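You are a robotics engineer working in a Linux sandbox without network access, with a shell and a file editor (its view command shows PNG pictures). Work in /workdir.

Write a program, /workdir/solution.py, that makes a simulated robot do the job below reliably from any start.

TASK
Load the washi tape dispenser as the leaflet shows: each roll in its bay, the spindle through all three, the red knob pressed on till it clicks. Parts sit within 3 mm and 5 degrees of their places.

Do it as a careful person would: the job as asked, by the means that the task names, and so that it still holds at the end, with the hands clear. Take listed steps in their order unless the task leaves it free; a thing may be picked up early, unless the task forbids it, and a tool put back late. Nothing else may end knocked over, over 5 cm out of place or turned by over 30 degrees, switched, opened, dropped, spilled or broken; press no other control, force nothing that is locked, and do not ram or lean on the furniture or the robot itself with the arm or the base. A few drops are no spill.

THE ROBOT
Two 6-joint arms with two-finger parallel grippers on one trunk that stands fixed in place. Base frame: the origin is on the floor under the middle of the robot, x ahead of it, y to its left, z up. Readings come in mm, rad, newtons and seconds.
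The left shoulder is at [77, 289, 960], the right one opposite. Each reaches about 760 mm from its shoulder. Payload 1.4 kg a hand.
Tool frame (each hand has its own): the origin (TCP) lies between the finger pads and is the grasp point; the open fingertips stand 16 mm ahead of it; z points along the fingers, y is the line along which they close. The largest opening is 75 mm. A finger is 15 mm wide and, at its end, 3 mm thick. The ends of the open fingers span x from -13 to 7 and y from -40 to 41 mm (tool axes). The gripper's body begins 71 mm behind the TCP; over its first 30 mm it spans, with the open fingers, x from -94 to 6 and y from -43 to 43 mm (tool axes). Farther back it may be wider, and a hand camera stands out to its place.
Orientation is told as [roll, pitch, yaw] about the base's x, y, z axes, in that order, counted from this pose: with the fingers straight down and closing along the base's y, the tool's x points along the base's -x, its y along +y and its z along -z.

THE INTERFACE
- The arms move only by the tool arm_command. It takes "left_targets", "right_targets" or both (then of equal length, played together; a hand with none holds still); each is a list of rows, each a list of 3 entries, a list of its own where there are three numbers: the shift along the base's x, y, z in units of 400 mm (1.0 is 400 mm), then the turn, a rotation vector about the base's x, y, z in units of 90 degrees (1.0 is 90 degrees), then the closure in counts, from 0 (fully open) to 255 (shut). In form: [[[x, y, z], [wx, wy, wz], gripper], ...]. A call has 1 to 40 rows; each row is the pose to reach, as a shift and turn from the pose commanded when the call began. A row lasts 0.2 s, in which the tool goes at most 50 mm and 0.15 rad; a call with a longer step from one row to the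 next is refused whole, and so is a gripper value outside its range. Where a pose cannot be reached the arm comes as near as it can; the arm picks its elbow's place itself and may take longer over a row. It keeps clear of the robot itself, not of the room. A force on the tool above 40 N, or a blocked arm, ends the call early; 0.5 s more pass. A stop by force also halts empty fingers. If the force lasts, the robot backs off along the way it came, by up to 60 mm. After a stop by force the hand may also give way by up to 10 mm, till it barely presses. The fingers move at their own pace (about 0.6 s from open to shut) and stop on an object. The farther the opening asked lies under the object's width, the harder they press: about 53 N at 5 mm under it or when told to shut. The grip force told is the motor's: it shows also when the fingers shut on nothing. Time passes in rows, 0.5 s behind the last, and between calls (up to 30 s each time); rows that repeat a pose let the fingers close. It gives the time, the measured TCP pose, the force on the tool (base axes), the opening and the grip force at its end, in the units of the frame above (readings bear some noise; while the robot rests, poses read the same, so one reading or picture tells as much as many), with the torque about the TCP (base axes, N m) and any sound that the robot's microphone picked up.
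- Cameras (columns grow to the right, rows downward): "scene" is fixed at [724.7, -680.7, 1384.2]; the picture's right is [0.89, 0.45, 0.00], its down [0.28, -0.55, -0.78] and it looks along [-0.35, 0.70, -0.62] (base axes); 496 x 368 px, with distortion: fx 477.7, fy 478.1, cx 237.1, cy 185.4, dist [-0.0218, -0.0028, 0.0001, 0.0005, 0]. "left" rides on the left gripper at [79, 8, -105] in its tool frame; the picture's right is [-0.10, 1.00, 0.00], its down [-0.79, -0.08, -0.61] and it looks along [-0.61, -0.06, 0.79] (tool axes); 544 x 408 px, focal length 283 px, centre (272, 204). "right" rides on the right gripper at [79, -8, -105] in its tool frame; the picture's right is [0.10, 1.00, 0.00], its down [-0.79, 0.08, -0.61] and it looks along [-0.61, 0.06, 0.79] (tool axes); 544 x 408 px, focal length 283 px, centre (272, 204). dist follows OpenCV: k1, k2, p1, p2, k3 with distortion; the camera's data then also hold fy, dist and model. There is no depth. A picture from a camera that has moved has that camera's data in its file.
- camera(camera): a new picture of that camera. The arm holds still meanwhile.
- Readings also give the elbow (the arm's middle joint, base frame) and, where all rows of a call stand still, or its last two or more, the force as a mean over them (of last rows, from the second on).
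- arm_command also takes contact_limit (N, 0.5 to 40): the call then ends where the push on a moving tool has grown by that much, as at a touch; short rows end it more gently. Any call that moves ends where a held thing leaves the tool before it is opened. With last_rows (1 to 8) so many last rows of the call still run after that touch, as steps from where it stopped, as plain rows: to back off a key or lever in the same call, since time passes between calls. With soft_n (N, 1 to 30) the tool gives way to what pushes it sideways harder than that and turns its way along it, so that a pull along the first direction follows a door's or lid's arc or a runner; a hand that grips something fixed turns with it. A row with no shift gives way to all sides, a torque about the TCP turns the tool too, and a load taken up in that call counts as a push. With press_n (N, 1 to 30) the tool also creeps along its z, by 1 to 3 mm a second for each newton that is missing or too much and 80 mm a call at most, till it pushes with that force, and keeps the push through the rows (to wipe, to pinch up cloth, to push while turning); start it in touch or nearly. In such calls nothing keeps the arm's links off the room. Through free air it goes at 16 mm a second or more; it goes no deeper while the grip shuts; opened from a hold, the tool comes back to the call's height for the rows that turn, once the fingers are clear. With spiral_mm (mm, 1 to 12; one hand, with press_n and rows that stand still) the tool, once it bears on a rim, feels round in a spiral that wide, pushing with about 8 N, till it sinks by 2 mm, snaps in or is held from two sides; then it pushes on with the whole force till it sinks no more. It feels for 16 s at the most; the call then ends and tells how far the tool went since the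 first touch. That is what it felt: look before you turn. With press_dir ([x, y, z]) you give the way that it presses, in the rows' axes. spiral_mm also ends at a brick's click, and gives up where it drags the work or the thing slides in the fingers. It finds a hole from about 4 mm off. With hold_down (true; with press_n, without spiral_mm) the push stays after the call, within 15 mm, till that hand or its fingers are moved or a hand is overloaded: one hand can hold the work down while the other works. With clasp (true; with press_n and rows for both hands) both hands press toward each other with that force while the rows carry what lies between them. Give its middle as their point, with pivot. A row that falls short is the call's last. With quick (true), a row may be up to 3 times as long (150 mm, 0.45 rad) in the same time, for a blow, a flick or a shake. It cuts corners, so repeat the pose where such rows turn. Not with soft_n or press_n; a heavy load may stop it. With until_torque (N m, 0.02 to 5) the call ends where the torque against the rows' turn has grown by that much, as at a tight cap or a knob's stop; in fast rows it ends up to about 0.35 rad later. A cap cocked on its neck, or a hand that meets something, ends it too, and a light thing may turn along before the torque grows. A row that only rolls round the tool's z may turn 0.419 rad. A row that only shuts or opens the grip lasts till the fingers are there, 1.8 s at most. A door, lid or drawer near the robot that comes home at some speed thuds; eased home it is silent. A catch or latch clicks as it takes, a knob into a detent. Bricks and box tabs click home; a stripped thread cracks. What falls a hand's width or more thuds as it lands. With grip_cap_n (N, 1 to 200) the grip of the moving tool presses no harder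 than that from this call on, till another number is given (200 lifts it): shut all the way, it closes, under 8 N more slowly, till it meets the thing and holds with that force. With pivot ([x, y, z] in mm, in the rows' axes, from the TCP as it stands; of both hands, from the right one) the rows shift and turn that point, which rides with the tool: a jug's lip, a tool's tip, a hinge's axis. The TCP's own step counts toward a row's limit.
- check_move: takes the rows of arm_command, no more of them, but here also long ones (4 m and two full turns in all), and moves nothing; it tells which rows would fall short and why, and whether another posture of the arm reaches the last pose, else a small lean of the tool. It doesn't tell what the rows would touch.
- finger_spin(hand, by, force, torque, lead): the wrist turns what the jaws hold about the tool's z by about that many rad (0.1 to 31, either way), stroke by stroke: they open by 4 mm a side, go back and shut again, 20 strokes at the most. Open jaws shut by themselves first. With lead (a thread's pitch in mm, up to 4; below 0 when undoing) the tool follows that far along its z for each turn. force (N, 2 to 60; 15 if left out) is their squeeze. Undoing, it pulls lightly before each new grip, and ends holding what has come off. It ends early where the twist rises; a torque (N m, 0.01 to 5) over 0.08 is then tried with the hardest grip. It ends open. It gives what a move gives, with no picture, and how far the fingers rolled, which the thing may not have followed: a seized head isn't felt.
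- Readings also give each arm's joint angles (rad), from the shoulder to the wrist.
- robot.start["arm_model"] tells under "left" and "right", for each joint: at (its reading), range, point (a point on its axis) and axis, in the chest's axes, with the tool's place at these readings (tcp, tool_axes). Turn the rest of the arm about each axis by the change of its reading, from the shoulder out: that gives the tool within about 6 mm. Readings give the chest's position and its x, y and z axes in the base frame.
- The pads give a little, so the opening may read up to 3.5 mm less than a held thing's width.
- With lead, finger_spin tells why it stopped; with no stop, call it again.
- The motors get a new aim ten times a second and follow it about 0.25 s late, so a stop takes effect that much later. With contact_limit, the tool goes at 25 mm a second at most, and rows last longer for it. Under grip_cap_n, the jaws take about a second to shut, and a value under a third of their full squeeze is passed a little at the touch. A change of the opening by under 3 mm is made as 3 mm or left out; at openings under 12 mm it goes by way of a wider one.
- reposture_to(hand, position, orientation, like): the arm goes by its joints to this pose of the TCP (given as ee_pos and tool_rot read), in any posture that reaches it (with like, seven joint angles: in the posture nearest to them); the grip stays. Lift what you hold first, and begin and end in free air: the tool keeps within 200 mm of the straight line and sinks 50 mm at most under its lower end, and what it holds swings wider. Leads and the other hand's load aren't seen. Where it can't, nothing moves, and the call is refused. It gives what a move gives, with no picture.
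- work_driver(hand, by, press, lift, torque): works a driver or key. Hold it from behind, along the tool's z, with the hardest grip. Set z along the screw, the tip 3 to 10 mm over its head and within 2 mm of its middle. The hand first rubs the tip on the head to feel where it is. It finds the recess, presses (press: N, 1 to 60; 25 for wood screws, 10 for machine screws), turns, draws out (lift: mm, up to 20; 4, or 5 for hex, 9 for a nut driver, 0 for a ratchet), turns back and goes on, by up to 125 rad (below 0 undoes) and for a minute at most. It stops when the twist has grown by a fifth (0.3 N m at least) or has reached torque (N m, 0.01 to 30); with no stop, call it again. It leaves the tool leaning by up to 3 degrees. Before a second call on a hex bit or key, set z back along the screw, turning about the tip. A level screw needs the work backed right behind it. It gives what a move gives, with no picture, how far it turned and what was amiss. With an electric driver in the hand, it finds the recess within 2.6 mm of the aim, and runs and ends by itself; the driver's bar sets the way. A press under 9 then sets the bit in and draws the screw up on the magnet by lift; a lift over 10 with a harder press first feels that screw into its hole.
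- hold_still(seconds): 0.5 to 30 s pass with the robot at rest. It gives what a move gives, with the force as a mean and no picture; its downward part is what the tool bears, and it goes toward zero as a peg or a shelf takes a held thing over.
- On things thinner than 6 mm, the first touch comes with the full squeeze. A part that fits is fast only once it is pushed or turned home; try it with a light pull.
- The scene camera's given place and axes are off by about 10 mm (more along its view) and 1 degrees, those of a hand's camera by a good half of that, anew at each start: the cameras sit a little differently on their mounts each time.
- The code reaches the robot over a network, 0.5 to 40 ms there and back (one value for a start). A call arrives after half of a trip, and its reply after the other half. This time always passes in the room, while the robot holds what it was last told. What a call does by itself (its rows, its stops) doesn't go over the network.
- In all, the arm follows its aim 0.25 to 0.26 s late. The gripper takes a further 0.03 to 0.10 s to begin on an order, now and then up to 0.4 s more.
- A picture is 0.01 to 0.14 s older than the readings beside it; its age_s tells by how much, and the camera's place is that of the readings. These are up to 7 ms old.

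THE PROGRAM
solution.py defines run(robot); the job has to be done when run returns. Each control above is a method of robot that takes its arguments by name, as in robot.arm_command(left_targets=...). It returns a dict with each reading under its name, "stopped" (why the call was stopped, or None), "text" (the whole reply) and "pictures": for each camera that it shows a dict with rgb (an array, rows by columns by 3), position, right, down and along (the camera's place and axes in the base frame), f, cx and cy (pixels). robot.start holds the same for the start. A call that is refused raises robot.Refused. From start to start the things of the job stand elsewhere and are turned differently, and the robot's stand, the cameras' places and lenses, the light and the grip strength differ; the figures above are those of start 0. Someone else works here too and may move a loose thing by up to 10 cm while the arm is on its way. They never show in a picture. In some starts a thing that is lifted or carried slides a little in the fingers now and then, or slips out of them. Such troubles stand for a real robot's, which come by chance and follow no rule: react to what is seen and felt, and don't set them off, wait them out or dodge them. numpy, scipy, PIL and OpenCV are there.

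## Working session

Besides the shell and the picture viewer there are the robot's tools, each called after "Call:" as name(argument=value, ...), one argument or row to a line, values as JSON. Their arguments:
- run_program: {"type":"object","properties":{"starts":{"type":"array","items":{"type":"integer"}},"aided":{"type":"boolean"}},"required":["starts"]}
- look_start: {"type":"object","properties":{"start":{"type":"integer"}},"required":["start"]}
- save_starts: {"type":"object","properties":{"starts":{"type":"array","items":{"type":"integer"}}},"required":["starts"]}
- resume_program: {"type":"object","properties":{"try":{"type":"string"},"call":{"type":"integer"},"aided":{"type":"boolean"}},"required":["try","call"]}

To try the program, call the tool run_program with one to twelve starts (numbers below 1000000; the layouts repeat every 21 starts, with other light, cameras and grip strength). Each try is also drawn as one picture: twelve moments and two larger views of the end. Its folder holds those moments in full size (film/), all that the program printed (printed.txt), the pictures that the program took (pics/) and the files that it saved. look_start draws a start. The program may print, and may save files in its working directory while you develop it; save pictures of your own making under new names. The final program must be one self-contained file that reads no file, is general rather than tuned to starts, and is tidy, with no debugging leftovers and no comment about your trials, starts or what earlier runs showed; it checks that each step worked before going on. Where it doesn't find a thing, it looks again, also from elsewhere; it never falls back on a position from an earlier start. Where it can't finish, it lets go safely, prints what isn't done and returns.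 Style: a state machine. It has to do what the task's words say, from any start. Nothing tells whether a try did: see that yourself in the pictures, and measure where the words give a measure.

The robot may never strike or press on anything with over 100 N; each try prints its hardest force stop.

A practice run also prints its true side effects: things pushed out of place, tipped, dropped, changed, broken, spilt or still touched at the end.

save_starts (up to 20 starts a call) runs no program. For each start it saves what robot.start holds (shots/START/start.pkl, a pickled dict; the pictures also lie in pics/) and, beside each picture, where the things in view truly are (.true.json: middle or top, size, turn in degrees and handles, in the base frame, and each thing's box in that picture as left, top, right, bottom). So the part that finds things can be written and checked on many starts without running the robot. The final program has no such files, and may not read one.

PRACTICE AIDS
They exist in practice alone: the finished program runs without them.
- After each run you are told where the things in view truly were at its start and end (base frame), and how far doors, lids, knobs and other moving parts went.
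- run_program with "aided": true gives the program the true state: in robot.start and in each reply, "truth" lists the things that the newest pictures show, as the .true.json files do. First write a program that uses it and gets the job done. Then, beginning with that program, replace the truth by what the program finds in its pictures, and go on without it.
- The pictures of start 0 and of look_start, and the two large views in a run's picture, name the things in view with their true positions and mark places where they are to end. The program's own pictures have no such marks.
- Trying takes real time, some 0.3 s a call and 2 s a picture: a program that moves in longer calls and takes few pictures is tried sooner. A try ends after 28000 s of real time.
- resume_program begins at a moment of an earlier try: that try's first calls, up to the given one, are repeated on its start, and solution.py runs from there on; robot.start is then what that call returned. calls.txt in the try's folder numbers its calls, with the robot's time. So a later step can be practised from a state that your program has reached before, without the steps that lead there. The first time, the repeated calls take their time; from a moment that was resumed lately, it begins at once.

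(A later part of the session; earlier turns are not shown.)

```bash
cd /workdir; wc -l src/*; cat src/g_plan.py
```

```text
   136 src/a_geom.py
   231 src/b_arm.py
   172 src/c_solid.py
   197 src/d_view.py
   130 src/e_world.py
   355 src/f_scene.py
   540 src/g_plan.py
   259 src/h_work.py
   340 src/i_job.py
  2360 total


# ---------------------------------------------------------------- planning

LENGTHS = {"knob": KNOB_LENGTH, "spindle": HEAD_LENGTH, **{name: ROLLS[name][0] for name in ROLLS}}
WIDTHS = {"stand": OUTER - INNER, "knob": 2 * KNOB_RADIUS, "spindle": 2 * HEAD_RADIUS,
          **dict.fromkeys(ROLLS, 2 * ROLL_RADIUS)}
OPENING = 15.0                              # more than a thing's width, as the fingers come and go
HOVER = 60.0
CLUTTER_HEIGHT = 44.0
TRUNK = (168, 872), (130, 1030)             # front and top of the two blocks that the robot's body keeps within
PRESS = 24.0                                # N, that the knob may take
MOST_LEAD = 0.53                            # rad, by which a command may lead its joint in that push
TRAVEL = SHAFT_LENGTH + PIN_LENGTH + 8      # of the spindle, from before the stand to its place
THREADED = {"spindle": 14.0, "knob": 6.0}   # so far short of its seat a part stays in place without a hand
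TIGHT, BARE, FAIR, GOOD = -0.6, 0.1, 0.6, 1.2       # ease of a pose; see Space.ease_at


def grip(name, azimuth, tilt):
    """The tool's pose in a part's frame: the pads lie on its diameter and stay behind its leading face."""
    R, middle = hand_turn(azimuth * DEG, tilt * DEG), np.array([0, 0, 8.0])
    pad = (np.array([[-6, 0, 15], [7, 0, 16], [7, 0, -8], [-25, 0, -8]]) - middle) @ R.T
    lead = pad[:2 if name in ROLLS else 4, 0].max()
    return pose(R, [LENGTHS[name] / 2 - (1.5 if name == "spindle" else 3) - lead, 0, 0] - R @ middle)


def loading_grips(name):
    """The grips by which a part can be put into the stand."""
    ways = {"spindle": [(180, -12), (180, 0), (180, -25), (0, 42), (180, 12), (0, 52)],
            "knob": [(0, 58), (0, 63), (0, 42)],
            **dict.fromkeys(ROLLS, [(0, 58), (0, 63), (0, 45), (0, 30)])}
    return [grip(name, *way) for way in ways[name]]


def shifting_grips(name):
    """The grips by which a thing can be moved about on the table."""
    if name == "stand":
        return [shift(k * (INNER + OUTER) / 2, 5, 50) @ pose(hand_turn(side * np.pi / 2, tilt * DEG)) @ shift(0, 0, -6)
                for k in (-1, 1) for side in (-1, 1) for tilt in (0, 15, 30, 45)]
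    if name == "spindle":
        on_shaft = [shift(x, 0, 0) @ pose(hand_turn(azimuth * DEG, tilt * DEG)) @ shift(0, 0, -11)
                    for x in (42, 65) for azimuth in (0, 180) for tilt in (0, 22, 40)]
        return [grip(name, 180, 0), grip(name, 0, 0), *on_shaft]
    grips = [grip(name, 0, tilt) for tilt in (90, 105, 120, 128, 135, 75, 60, 45, 20, 0)]
    return grips + [HALF_TURN @ G for G in grips if name == "knob"]


def grip_width(name, G):
    """How wide a thing is between the pads."""
    return 2 * SHAFT_RADIUS if name == "spindle" and G[0, 3] > 25 else WIDTHS[name]


def laying_poses(name):
    """The ways to lay a thing down, the best first. A knob that lies hole up is turned over by way of its side."""
    ways = resting_poses(name)
    return [np.array(ways[k]) for k in {"spindle": [1], "knob": [0, 2]}.get(name, [0])]


def spins(name, step=10, most=180):
    """Turns of a part about its axis, which change nothing."""
    return pose(about(0, [0.0] if name == "stand" else np.arange(-most, most + (most < 180), step) * DEG))


def hand_spheres(width):
    """Centres, radii and the clearance wanted of spheres that stand for the hand."""
    rows, half = [], width / 2
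    table = np.array([[*front, *back, thick] for front, back, thick in FINGER])
    for level in (0, 0.3, 0.65, 1, 1.6, 2.2, 2.7, 3.2):
        fx, fz, bx, bz, thick = (np.interp(level, range(len(table)), column) for column in table.T)
        rows += [(fx + t * (bx - fx), k * (half + y), fz + t * (bz - fz), 0, 2 + level)
                 for t in np.linspace(0, 1, 2 + int(level + 0.7)) for k in (-1, 1) for y in (0, thick)]
    rows += [(x, y, -67, 6, 7) for x in (1, -29, -59, -89) for y in np.linspace(-half - 29, half + 29, 6)]
    rows += [(x, y, -86, 15, 8) for x in (-8, -44, -80) for y in (-29, 0, 29)]
    rows += [(-44, 0, -120, 35, 10), (-44, 0, -150, 35, 10), (-78, 0, -115, 20, 8)]
    rows += [(84, 0, -112, 21, 7), (55, 0, -120, 12, 7), (25, 0, -125, 12, 7)]      # the camera on its bracket
    return np.array(rows, float)


@dataclass
class Move:
    """A way to take a thing and bring it somewhere."""
    ease: float
    arm: Arm
    thing: Thing
    grip: np.ndarray                        # the tool in the thing's frame
    spin: np.ndarray                        # the turn of that frame, which changes nothing, as it is taken
    end: np.ndarray                         # that frame as it is let go
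    loads: bool = False                     # whether `end` is in the stand's frame, or else on the table

    @property
    def width(self):
        return grip_width(self.thing.name, self.grip)


@dataclass
class Route:
    path: np.ndarray                        # joint angles
    cost: float
    ease: float                             # the least on the way
    safe: bool


def farness(places, M):
    """How far places on the table are from one, in mm; a turn counts too."""
    return np.linalg.norm((places - M)[..., :2, [0, 3]] * [60, 1], axis=(-2, -1))


def easiest(moves):
    return max(moves, key=lambda move: move.ease, default=None)


class Space(Scene):
    """Judges poses of the arms, and finds routes and viewpoints."""

    def __init__(self, arms):
        super().__init__(arms)
        self.shyness = 0.0                  # more room for the robot's own parts, once it has asked for that
        self.failed = []                    # poses that a hand couldn't get down to
        self.rest = None                    # pose of the spindle's rest
        self.rest_solid = Solid().block((-36, 36), (-17, 17), (0, REST_HEIGHT + 1), 0)

    def note_rest(self):
        """The rest is wherever the spindle is seen lying on it."""
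        spindle = self.things["spindle"]
        if spindle in self.known() and not spindle.handled and spindle.origin[2, 3] > REST_HEIGHT - 4:
            M = self.pose(spindle)
            self.rest = pose(about(2, heading(M)), [*apply(M, [[50.5, 0, 0]])[0, :2], self.table])

    def other(self, arm):
        return self.arms[arm is self.arms[0]]

    def held(self, arm):
        return next((t for t in self.known() if t.parent is arm), None)

    def where(self, thing, poses):
        return poses[thing] if thing in poses else self.pose(thing)

    def spheres(self, arm, q, width, load=None):
        """Centres of the spheres of an arm at these joint angles, their radii and the clearance wanted."""
        rows = hand_spheres(width)
        if load is not None:
            edges = load.solid.edges[:, :3]
            points = apply(load.origin, edges[::len(edges) // 90 + 1])
            rows = np.vstack([rows, np.c_[points, np.tile([0, 6], (len(points), 1))]])
        elbow, heel, end, wrist, motor, M = arm.links(q + arm.error[:6])
        limb = [wrist, motor, elbow] + [end + (heel - end) * t for t in (0, 0.25, 0.5, 0.75, 1)]
        centres = np.concatenate([apply(M, rows[:, :3]), np.stack(limb, -2)], -2)
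        return apply(arm.frames(arm.error)[0], centres), np.r_[rows[:, 3], [42] * 8], np.r_[rows[:, 4], [12] * 8]

    def distance(self, points, poses):
        """From the points to the room and to the things, which `poses` may leave out or put elsewhere.
        There is no room under a thing, since hands come from above."""
        height = points[..., 2] - self.table
        trunk = np.min([np.maximum(points[..., 0] - front, points[..., 2] - top) for front, top in TRUNK], 0)
        out = np.minimum(height, trunk - self.shyness)
        if self.leaflet:
            out = np.minimum(out, self.before_leaflet(points) - 10)
            clutter = np.maximum(look_up(self.open, points) - 6, height - CLUTTER_HEIGHT)
            out = np.minimum(out, np.maximum(clutter, 0.12 * clutter))      # its outline is only roughly known
        bodies = [(t.solid, self.where(t, poses), 0 if t is self.stand else 1.5) for t in self.known()]
        for solid, M, margin in bodies + [(self.rest_solid, self.rest, 1)]:
            if M is not None:
                level = M[2, 3] - self.table
                low = height < level + 140
                raised = np.maximum(points[low], [-np.inf, -np.inf, self.table + np.clip(level, 10, REST_HEIGHT)])
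                out[low] = np.minimum(out[low], solid.distance(apply(inv(M), raised)) - margin)
        return out

    def ease_at(self, arm, q, width, poses, load=None, beside=None):
        """How well an arm keeps from its limits and from obstacles: 0 is touching, 1 is the
        clearance wanted, and more than 2 isn't told. `beside` holds postures of the other arm."""
        ease = (arm.room(q) / 0.12).clip(max=2)
        chosen = ease > TIGHT
        if chosen.any():
            centres, radii, wanted = self.spheres(arm, q[chosen], width, load)
            free = (self.distance(centres, poses) - radii) / wanted
            free[:, wanted < 3] += 0.4
            if beside is not None:
                other = self.other(arm)
                theirs, sizes, _ = self.spheres(other, np.array(beside), other.width, self.held(other))
                some, others = ((r > 0) | (np.arange(len(r)) % 5 == 0) for r in (radii, sizes))
                theirs, sizes = theirs[:, others].reshape(-1, 3), np.tile(sizes[others], len(beside))
                apart = np.array([(cdist(c, theirs) - sizes).min(1) for c in centres[:, some]])
                free[:, some] = np.minimum(free[:, some], (apart - radii[some] - 12 - self.shyness) / 15)
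            ease[chosen] = np.minimum(ease[chosen], free.min(1))
        return ease

    def ease_now(self, arm):
        return self.ease_at(arm, arm.q[None], arm.width, {}, None, [self.other(arm).q])[0]

    def ease(self, arm, tools, width, poses, beside=None):
        """The same for tool poses that are come at from above. Level fingers are preferred."""
        flat = tools.reshape(-1, 4, 4)
        q = arm.joints(flat)
        reach = arm.room(arm.joints(np.array([flat, above(flat, HOVER), shift(0, 0, HOVER) @ flat]))).min(0)
        ease = reach / 0.12
        chosen = ease > TIGHT
        ease[chosen] = np.minimum(ease[chosen], self.ease_at(arm, q[chosen], width, poses, None, beside))
        for M in self.failed:
            ease -= 0.4 * (np.linalg.norm((flat - M)[:, :3, 1:] * [40, 40, 1], axis=(1, 2)) < 22)
        return (ease + 0.15 * reach.clip(0, 0.7) - 0.6 * flat[:, 2, 1] ** 2).reshape(tools.shape[:-2])

    def parked(self, arm):
        """Out of the other arm's way, with the table in view."""
        places = [(290 - k, arm.side * (300 - k), 1000) for k in (0, 20, 40, 60)]
        q = arm.joints(pose(hand_turn(-arm.side * 45 * DEG, 15 * DEG), places))
        return q[self.ease_at(arm, q, 75, {}).clip(max=1.8).argmax()]

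    def aside(self, arm):
        """Low over the table on the arm's own side, for a hand that holds something."""
        load, spots = self.held(arm), GRID[::8, ::8][np.minimum(self.inland, self.open)[::8, ::8] > 40]
        turns = about(2, np.arange(-90, 91, 30) * DEG) @ arm.tool()[:3, :3]
        tools = pose(turns[:, None], np.c_[spots, np.full(len(spots), self.table + 125)]).reshape(-1, 4, 4)
        q = arm.joints(tools)
        ease = self.ease_at(arm, q, arm.width, {load: None}, load).clip(max=1.8)
        return q[np.argmax(ease + arm.side * tools[:, 1, 3].clip(-200, 200) / 400 - 0.2 * np.abs(q - arm.q).max(1))]

    def route(self, arm, goal, width, beside):
        """The best way to these joint angles, while the other arm is in the posture `beside`."""
        load, other = self.held(arm), self.other(arm)
        centre = pose(hand_turn(-arm.side * 25 * DEG, 10 * DEG), (360, arm.side * 90, 900))
        nodes = [self.parked(arm), arm.joints(centre)]
        for q in (arm.q, goal, (arm.q + goal) / 2):
            M = arm.tool(q)
            home, away = (unit([*d[:2], 0]) for d in (arm.base - M[:3, 3], M[:3, 3] - other.tool(beside)[:3, 3]))
            steps = [30 * UP, 70 * UP, 130 * UP, 30 * UP + 60 * home, 90 * UP + 110 * home, 35 * UP + 60 * away,
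                     15 * UP - 60 * M[:3, 2]]
            nodes += list(arm.joints(pose(p=steps) @ M))
        nodes = np.array([arm.q, goal] + [q for q in nodes if arm.room(q) > 0.03])
        poses = {t: None for t in self.known() if load and load in (t, t.parent)}

        def leg(a, b):
            length = np.linalg.norm((b - a) * [500, 400, 350, 200, 180, 100]) + 1
            q = np.linspace(a, b, int(length / 18) + 3)
            ease = self.ease_at(arm, q, width, poses, load, [beside])
            toll = 1 + 10 * (1.8 - ease).clip(min=0) ** 2 + 300 * (ease < 0.3)
            if load:
                toll += 2 * (look_up(self.inland, arm.tool(q)[:, :3, 3]) < 25)
            return length * toll.mean() + 15, ease.min(), toll.max()
        cost, least, toll = leg(arm.q, goal)
        if toll < 1.5:
            return Route([goal], cost, least, True)
        legs = np.zeros((len(nodes), len(nodes), 3))
        for i, j in zip(*np.triu_indices(len(nodes), 1)):
            legs[i, j] = legs[j, i] = leg(nodes[i], nodes[j])
        before, way = dijkstra(legs[..., 0], indices=1, return_predecessors=True)[1], [0]
        while way[-1] != 1:
            way.append(before[way[-1]])
        costs, eases, _ = legs[way[:-1], way[1:]].T
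        ends = [self.ease_at(arm, q[None], width, poses, load, b)[0] for q, b in ((arm.q, [beside]), (goal, None))]
        return Route(nodes[way[1:]], costs.sum(), eases.min(), eases.min() > min(0.4, *ends) - 0.15)

    def viewpoint(self, arm, target, toward, weights, beside=None, things=()):
        """Joint angles for a look at the origin of the frame `target`, as nearly from the direction `toward`
        as the weights of its axes ask, with these things in sight while the other arm works `beside`."""
        other = self.other(arm)
        beside = [other.q] if beside is None else beside
        turns = np.array([hand_turn(*np.array([az, tilt, roll]) * DEG) for az in range(-135, 136, 15)
                          for tilt in range(-20, 61, 10) for roll in (-45, -22, 0, 22, 45)])
        tools = np.concatenate([pose(turns, target[:3, 3] - turns[..., 2] * far) for far in (65, 100, 150, 220)])
        q = arm.joints(tools)
        eyes = (tools @ arm.mount)[:, :3, 3]
        rays = apply(inv(target), eyes)
        far = np.linalg.norm(rays, axis=1)
        score = -((rays / far[:, None] - unit(toward)) ** 2) @ weights - far / 250 - 0.12 * np.abs(q - arm.q).max(1)
        order = [i for i in np.argsort(-score) if arm.room(q[i]) > 0.12][:1500]
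        ease = self.ease_at(arm, q[order], 75, {}, None, [other.q, *beside])
        score[order] += 0.6 * ease.clip(max=1.8)
        order = sorted(np.array(order)[ease > 1.1], key=lambda i: -score[i])[:60]
< truncated lines 280-299 >
...for it."""
        turns = spins(thing.name)
        if thing.name in ROLLS:
            turns = np.concatenate([turns, HALF_TURN @ turns])
        tools = M[..., None, :, :] @ (turns @ G)
        ease = self.ease(arm, tools, grip_width(thing.name, G) + OPENING, {**poses, thing: None}, beside)
        return ease.max(-1), turns[ease.argmax(-1)]

    def loading(self, arm, thing, G, stand, poses):
        """Best ease of loading a part by this grip, and the part's pose in the stand's frame for it."""
        name = thing.name
        ends = np.concatenate([seat @ spins(name, *((6, 6) if name in ROLLS else (10, 60))) for seat in seats(name)])
        width, poses = WIDTHS[name] + 8, {**poses, thing: None, self.stand: None}
        if name in ROLLS:
            stages = [shift(0, 0, 3) @ ends]
        else:
            stages = [ends @ shift(-back, 0, 0) for back in ((0, TRAVEL / 2, TRAVEL) if name == "spindle" else (0, 30))]
        tools = stand[..., None, :, :] @ (np.array(stages) @ G)[:, None]
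        ease = self.ease(arm, tools, width, poses).min(0)
        if name not in ROLLS:
            q = arm.joints(tools[0])
            lead = arm.strain(q, PRESS * arm.side * stand[..., None, :3, 0], inv(G)[:3, 3])
            ease = np.min([ease, 0.5 + arm.room(q + lead) / 0.12, (MOST_LEAD - np.abs(lead).max(-1)) / 0.05], 0)
        rows = hand_spheres(width)
        own = (self.stand.solid.distance(apply(stages[0] @ G, rows[:, :3])) - rows[:, 3]) / rows[:, 4]
        spin = np.arccos(np.abs(ends[:, 2, 2]).clip(max=1))
        ease = np.minimum(ease, 1.2 + 1.5 * own.min(1)) - (1.5 if name in ROLLS else 0.2) * spin
        crossing = arm.side * ends[:, 0, 0] < 0     # from the other arm's side, it hides the part from that
        ease = np.where(crossing, np.minimum(ease, 0.3 * ease), ease)
        return ease.max(-1).reshape(stand.shape[:-2]), ends[ease.argmax(-1)].reshape(stand.shape)

    def hands_for(self, thing):
        return {"spindle": self.arms[1:], "knob": self.arms[:1]}.get(thing.name, self.arms)

    def loose(self):
        """The parts that lie on the table, in their order."""
        return [t for t in self.known() if t is not self.stand and t.parent is None]

    def in_stand(self, thing):
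        return inv(self.pose(self.stand)) @ self.pose(thing)

    def misfit(self, part):
        """How far a part is from its seat, and the angle of its axis with the seat's."""
        M = min((inv(seat) @ self.in_stand(part) for seat in seats(part.name)), key=lambda M: -M[0, 0])
        return np.linalg.norm(M[:3, 3]), np.arccos(min(M[0, 0], 1))

    def shortfall(self, part):
        """How far the spindle or the knob has yet to go along the stand's axis; infinite if it is off that."""
        M = inv(seats(part.name)[0]) @ self.in_stand(part)
        return -M[0, 3] if np.linalg.norm(M[1:3, 3]) < 8 and M[0, 0] > 0.98 else np.inf

    def threaded(self, part):
        """Whether the spindle is in the stand's bore, or the knob on its pin, if only part of the way."""
        return part.name not in ROLLS and self.shortfall(part) < PIN_LENGTH + SHAFT_LENGTH * (part.name == "spindle")

    def loaded(self, part):
        if part.parent is not self.stand or part not in self.known():
            return False
        if part.name in ROLLS:
            return (np.array(self.misfit(part)) < (4, 9 * DEG)).all()
        return self.shortfall(part) < THREADED[part.name]

    def strays(self):
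        """The parts that have fallen onto the stand."""
        return [t for t in self.known() if t.parent is self.stand and not self.loaded(t) and not self.threaded(t)]

    def can_load(self, move):
        """Whether the held part can be loaded as it lies in the fingers, where the stand is now."""
        G = inv(spun(move.thing.origin, inv(move.grip)[:3, 1]))
        return self.loading(move.arm, move.thing, G, self.pose(self.stand), {})[0] > -0.3

    def direct(self, thing, poses):
        """The easiest way to take a part as it lies and load it."""
        moves, stand = [], self.where(self.stand, poses)
        for arm in self.hands_for(thing):
            for rank, G in enumerate(loading_grips(thing.name)):
                ease, spin = self.taking(arm, thing, G, self.where(thing, poses), poses)
                then, end = self.loading(arm, thing, G, stand, poses) if ease > -1 else (-1, None)
                ease = min(ease, then) + 0.1 * max(ease, then) - 0.08 * rank
                moves.append(Move(ease, arm, thing, G, spin, end, True))
        return easiest(moves)

    def regrip(self, part, beside=None):
        """The easiest grip on the spindle or the knob when it is on the stand's axis already."""
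        (arm,), moves = self.hands_for(part), []
        for rank, G in enumerate(loading_grips(part.name)):
            ease, spin = self.taking(arm, part, G, self.pose(part), {self.stand: None}, beside)
            end = spun(seats(part.name)[0], (self.in_stand(part) @ spin)[:3, 1])
            moves.append(Move(ease - 0.08 * rank, arm, part, G, spin, end, True))
        return easiest(moves)

    def prospect(self, poses):
        """Zero if all parts can be loaded one after the other with ease, else less. A bad way into the
        stand counts most, since it doesn't help to lay the part elsewhere."""
        poses, stand, total = dict(poses), self.where(self.stand, poses), 0
        for part in (t for t in self.loose() if self.where(t, poses) is not None):
            ease = way_in = self.direct(part, poses).ease
            if ease < GOOD + 0.3 and part.name != "spindle":
                way_in = max(self.loading(arm, part, G, stand, dict.fromkeys(self.loose()))[0]
                             for arm in self.hands_for(part) for G in loading_grips(part.name))
            total -= sum(0.3 * np.clip(GOOD + 0.3 - e, 0, 1.5) + (e < FAIR) for e in (ease, way_in, way_in))
            poses[part] = None
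        return total

    def free_places(self, thing, M, poses):
        """Places on the table for a thing that is turned like one of the poses M."""
        free = (self.inland > (52 if thing is self.stand else 42)) & (self.open > 40)
        spots = GRID[::5, ::5][free[::5, ::5]]
        places = (pose(p=np.c_[spots, np.full(len(spots), self.table)])[:, None] @ M).reshape(-1, 4, 4)
        return places[self.room_round(thing, places, poses) > 9]

    def room_round(self, thing, places, poses):
        if thing is self.stand:
            points = apply(places, [(x, y, 0) for x in range(-66, 67, 33) for y in range(-48, 49, 24)])
        else:
            points = apply(places, thing.solid.edges[::len(thing.solid.edges) // 40 + 1, :3])
        points[..., 2] = self.table + 13
        return np.minimum(self.distance(points, {**poses, thing: None}), look_up(self.inland, points) + 5).min(1)

    def stand_goal(self):
        """The best place to work at, the parts that lie there, and what it is worth."""
        left, right = self.arms
        spindle, knob, now = self.things["spindle"], self.things["knob"], self.pose(self.stand)
        away, gone = {t: None for t in self.loose() if t is not spindle}, {t: None for t in self.loose()}
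        places = self.free_places(self.stand, pose(about(2, np.arange(-110, -29, 10) * DEG)), away)
        grips = loading_grips("spindle")
        if spindle in gone:
            eases = [self.taking(right, spindle, G, self.pose(spindle), {**gone, self.stand: None})[0] for G in grips]
            grips = [G for G, ease in zip(grips, eases) if ease >= min(FAIR, max(eases))]
        work = np.minimum(np.max([self.loading(right, spindle, G, places, gone)[0] for G in grips], 0),
                          self.loading(left, knob, loading_grips("knob")[0], places, gone)[0]).clip(max=1.7)
        carry = np.max([np.minimum(self.taking(arm, self.stand, G, now, gone)[0],
                                   self.taking(arm, self.stand, G, places, gone)[0])
                        for arm in self.arms for G in shifting_grips("stand")], 0)
        lying = np.array([self.room_round(self.stand, places, {**gone, t: self.pose(t)}) < 9 for t in away])
        lying = lying.reshape(len(away), len(places)).T
        worth = (2 * work + 0.6 * carry.clip(0, GOOD) - lying.sum(1)
                 - np.linalg.norm(places[:, :2, 3] - now[:2, 3], axis=1) / 500)
        goals = []
        for i in np.argsort(-worth)[:40]:
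            blockers = [t for t, there in zip(away, lying[i]) if there]
            poses = {self.stand: places[i], **dict.fromkeys(blockers)}
            goals.append((worth[i] + self.prospect(poses), places[i], blockers))
        return max(goals, key=lambda goal: goal[0])

    def stand_move(self, goal):
        """Bring the stand to the goal, or to a place from which other grips can do so."""
        places = self.free_places(self.stand, pose(about(2, np.arange(0, 360, 15) * DEG)), {})
        places = np.concatenate([[self.pose(self.stand), goal], places])
        ways = [(arm, G) for arm in self.arms for G in shifting_grips("stand")]
        ease = np.array([self.taking(arm, self.stand, G, places, {})[0] for arm, G in ways]).clip(max=1.7)
        detour = sum(farness(places, M) for M in places[:2]) / 600
        worth = np.where(np.arange(len(places)) == 1, 9.0, -9.0)
        for _ in range(2):
            onward = np.minimum(ease, worth).max(1, keepdims=True)
            worth = np.maximum(worth, np.minimum(ease, onward).max(0) - 0.4 - detour)
        worth[0] = -9
        total = np.minimum(np.minimum(ease[:, :1], ease), worth) - 0.002 * np.arange(len(ways))[:, None] % 0.008
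        k, i = np.unravel_index(total.argmax(), total.shape)
        return Move(min(ease[k, 0], ease[k, i]), ways[k][0], self.stand, ways[k][1], np.eye(4), places[i])

    def carrying(self, part, places):
        """For each of these places, the easiest move that brings the part there."""
        moves = [Move(-9, None, part, None, None, place) for place in places]
        for arm in self.arms:
            for G in shifting_grips(part.name):
                ease, spin = self.taking(arm, part, G, self.pose(part), {})
                if ease > TIGHT:
                    for i, (then, turn) in enumerate(zip(*self.taking(arm, part, G, places, {}))):
                        moves[i] = easiest([moves[i], Move(min(ease, then, 1.7), arm, part, G, spin, places[i] @ turn)])
        return [move for move in moves if move.ease > TIGHT]

    def shifts_of(self, part, poses):
        """The most promising ways to lay a part down elsewhere, each with its prospect."""
        moves = []
        for ways in laying_poses(part.name):
            places = self.free_places(part, ways, {})
            places = places[self.room_round(part, places, poses) > 9]
            if len(places) and not any(move.ease > BARE for move in moves):
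                moves += self.carrying(part, np.random.default_rng(0).permutation(places)[:400])
        if not moves:
            return []
        ends = np.array([move.end for move in moves])
        again = np.max([self.taking(arm, part, G, ends, poses)[0]
                        for arm in self.hands_for(part) for G in loading_grips(part.name)[::2]], 0)
        worth = (np.array([move.ease for move in moves]) + again.clip(0, 1.7)
                 + look_up(self.inland, ends[:, :3, 3]).clip(max=70) / 100 - farness(ends, self.pose(part)) / 600)
        out = []
        for i in np.argsort(-worth):
            if len(out) < 12 and all(farness(ends[i], move.end) > 35 for _, move in out):
                risk = np.less(moves[i].ease, (BARE, FAIR)).sum()
                out.append((worth[i] / 3 - risk + self.prospect({**poses, part: ends[i]}), moves[i]))
        return out

    def best_shift(self, parts, poses):
        options = [option for part in parts for option in self.shifts_of(part, poses)]
        return max(options, key=lambda option: option[0], default=(0, None))[1]

    def laying(self, move, source):
        """The move changed so that it lays the held thing down near its goal on the table, or else near its source."""
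        arm, thing, wanted = move.arm, move.thing, move.end
        ways = np.concatenate(laying_poses(thing.name))
        if move.loads:
            wanted = pose(about(2, heading(self.pose(thing))), [*source, self.table]) @ ways[0]
        places = np.concatenate([[wanted], self.free_places(thing, ways, {})])
        ease, spin = self.taking(arm, thing, move.grip, places, {})
        ease[0] -= 9 * (self.room_round(thing, places[:1], {})[0] < 5)
        i = np.argmax(ease.clip(max=GOOD) - farness(places, wanted) / 300)
        return Move(ease[i], arm, thing, move.grip, move.spin, places[i] @ spin[i])

    def unsettled(self):
        """Whether the stand is empty and at a place where some part can't be loaded well."""
        held = {t: None for t in self.known() if isinstance(t.parent, Arm)}
        return not any(t.parent is self.stand for t in self.known()) and self.prospect(held) < -2

    def resettling(self):
        """A move that brings the empty stand nearer to a good place to work at, if that is worth while."""
        now = self.prospect({})
        if now > -0.45:
            return None
        _, goal, blockers = self.stand_goal()
        #D say('goal',goal[:2,3],round(heading(goal)/DEG),[b.name for b in blockers],'now %.1f'%now,'then %.1f'%self.prospect({self.stand: goal, **dict.fromkeys(blockers)}))
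        if self.prospect({self.stand: goal, **dict.fromkeys(blockers)}) - 0.3 * len(blockers) < now + 0.4:
            return None
        if blockers:
            return self.best_shift(blockers[:1], {self.stand: goal, **dict.fromkeys(blockers[1:])})
        return self.stand_move(goal)

    def next_move(self, part, shifts):
        """The next move toward loading this part; `shifts` counts how often each thing has been moved."""
        inside = [t for t in self.known() if t.parent is self.stand]
        if part in inside and self.threaded(part):
            return self.regrip(part)
        if part.name in ROLLS and any(map(self.threaded, inside)):
            return None
        move = None
        if inside:
            move = self.best_shift(self.strays(), {})
        elif shifts.total() < 8:
            move = self.resettling()
        if move and move.ease > BARE:
            return move
        move = self.direct(part, {})
        if move.ease < (BARE if part.name == "spindle" else FAIR):
            others = [t for t in self.loose() if t is not part and t.name != "spindle"]
            helping = [t for t in others if self.direct(part, {t: None}).ease > move.ease + 0.2]
            other = self.best_shift([t for t in (part, *helping) if shifts[t] < 4], {})
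            if other and min(other.ease, self.direct(part, {other.thing: other.end}).ease) > move.ease + 0.1:
                move = other
            elif other and move.ease < TIGHT:
                move = other
        return move if move.ease > TIGHT else None
```

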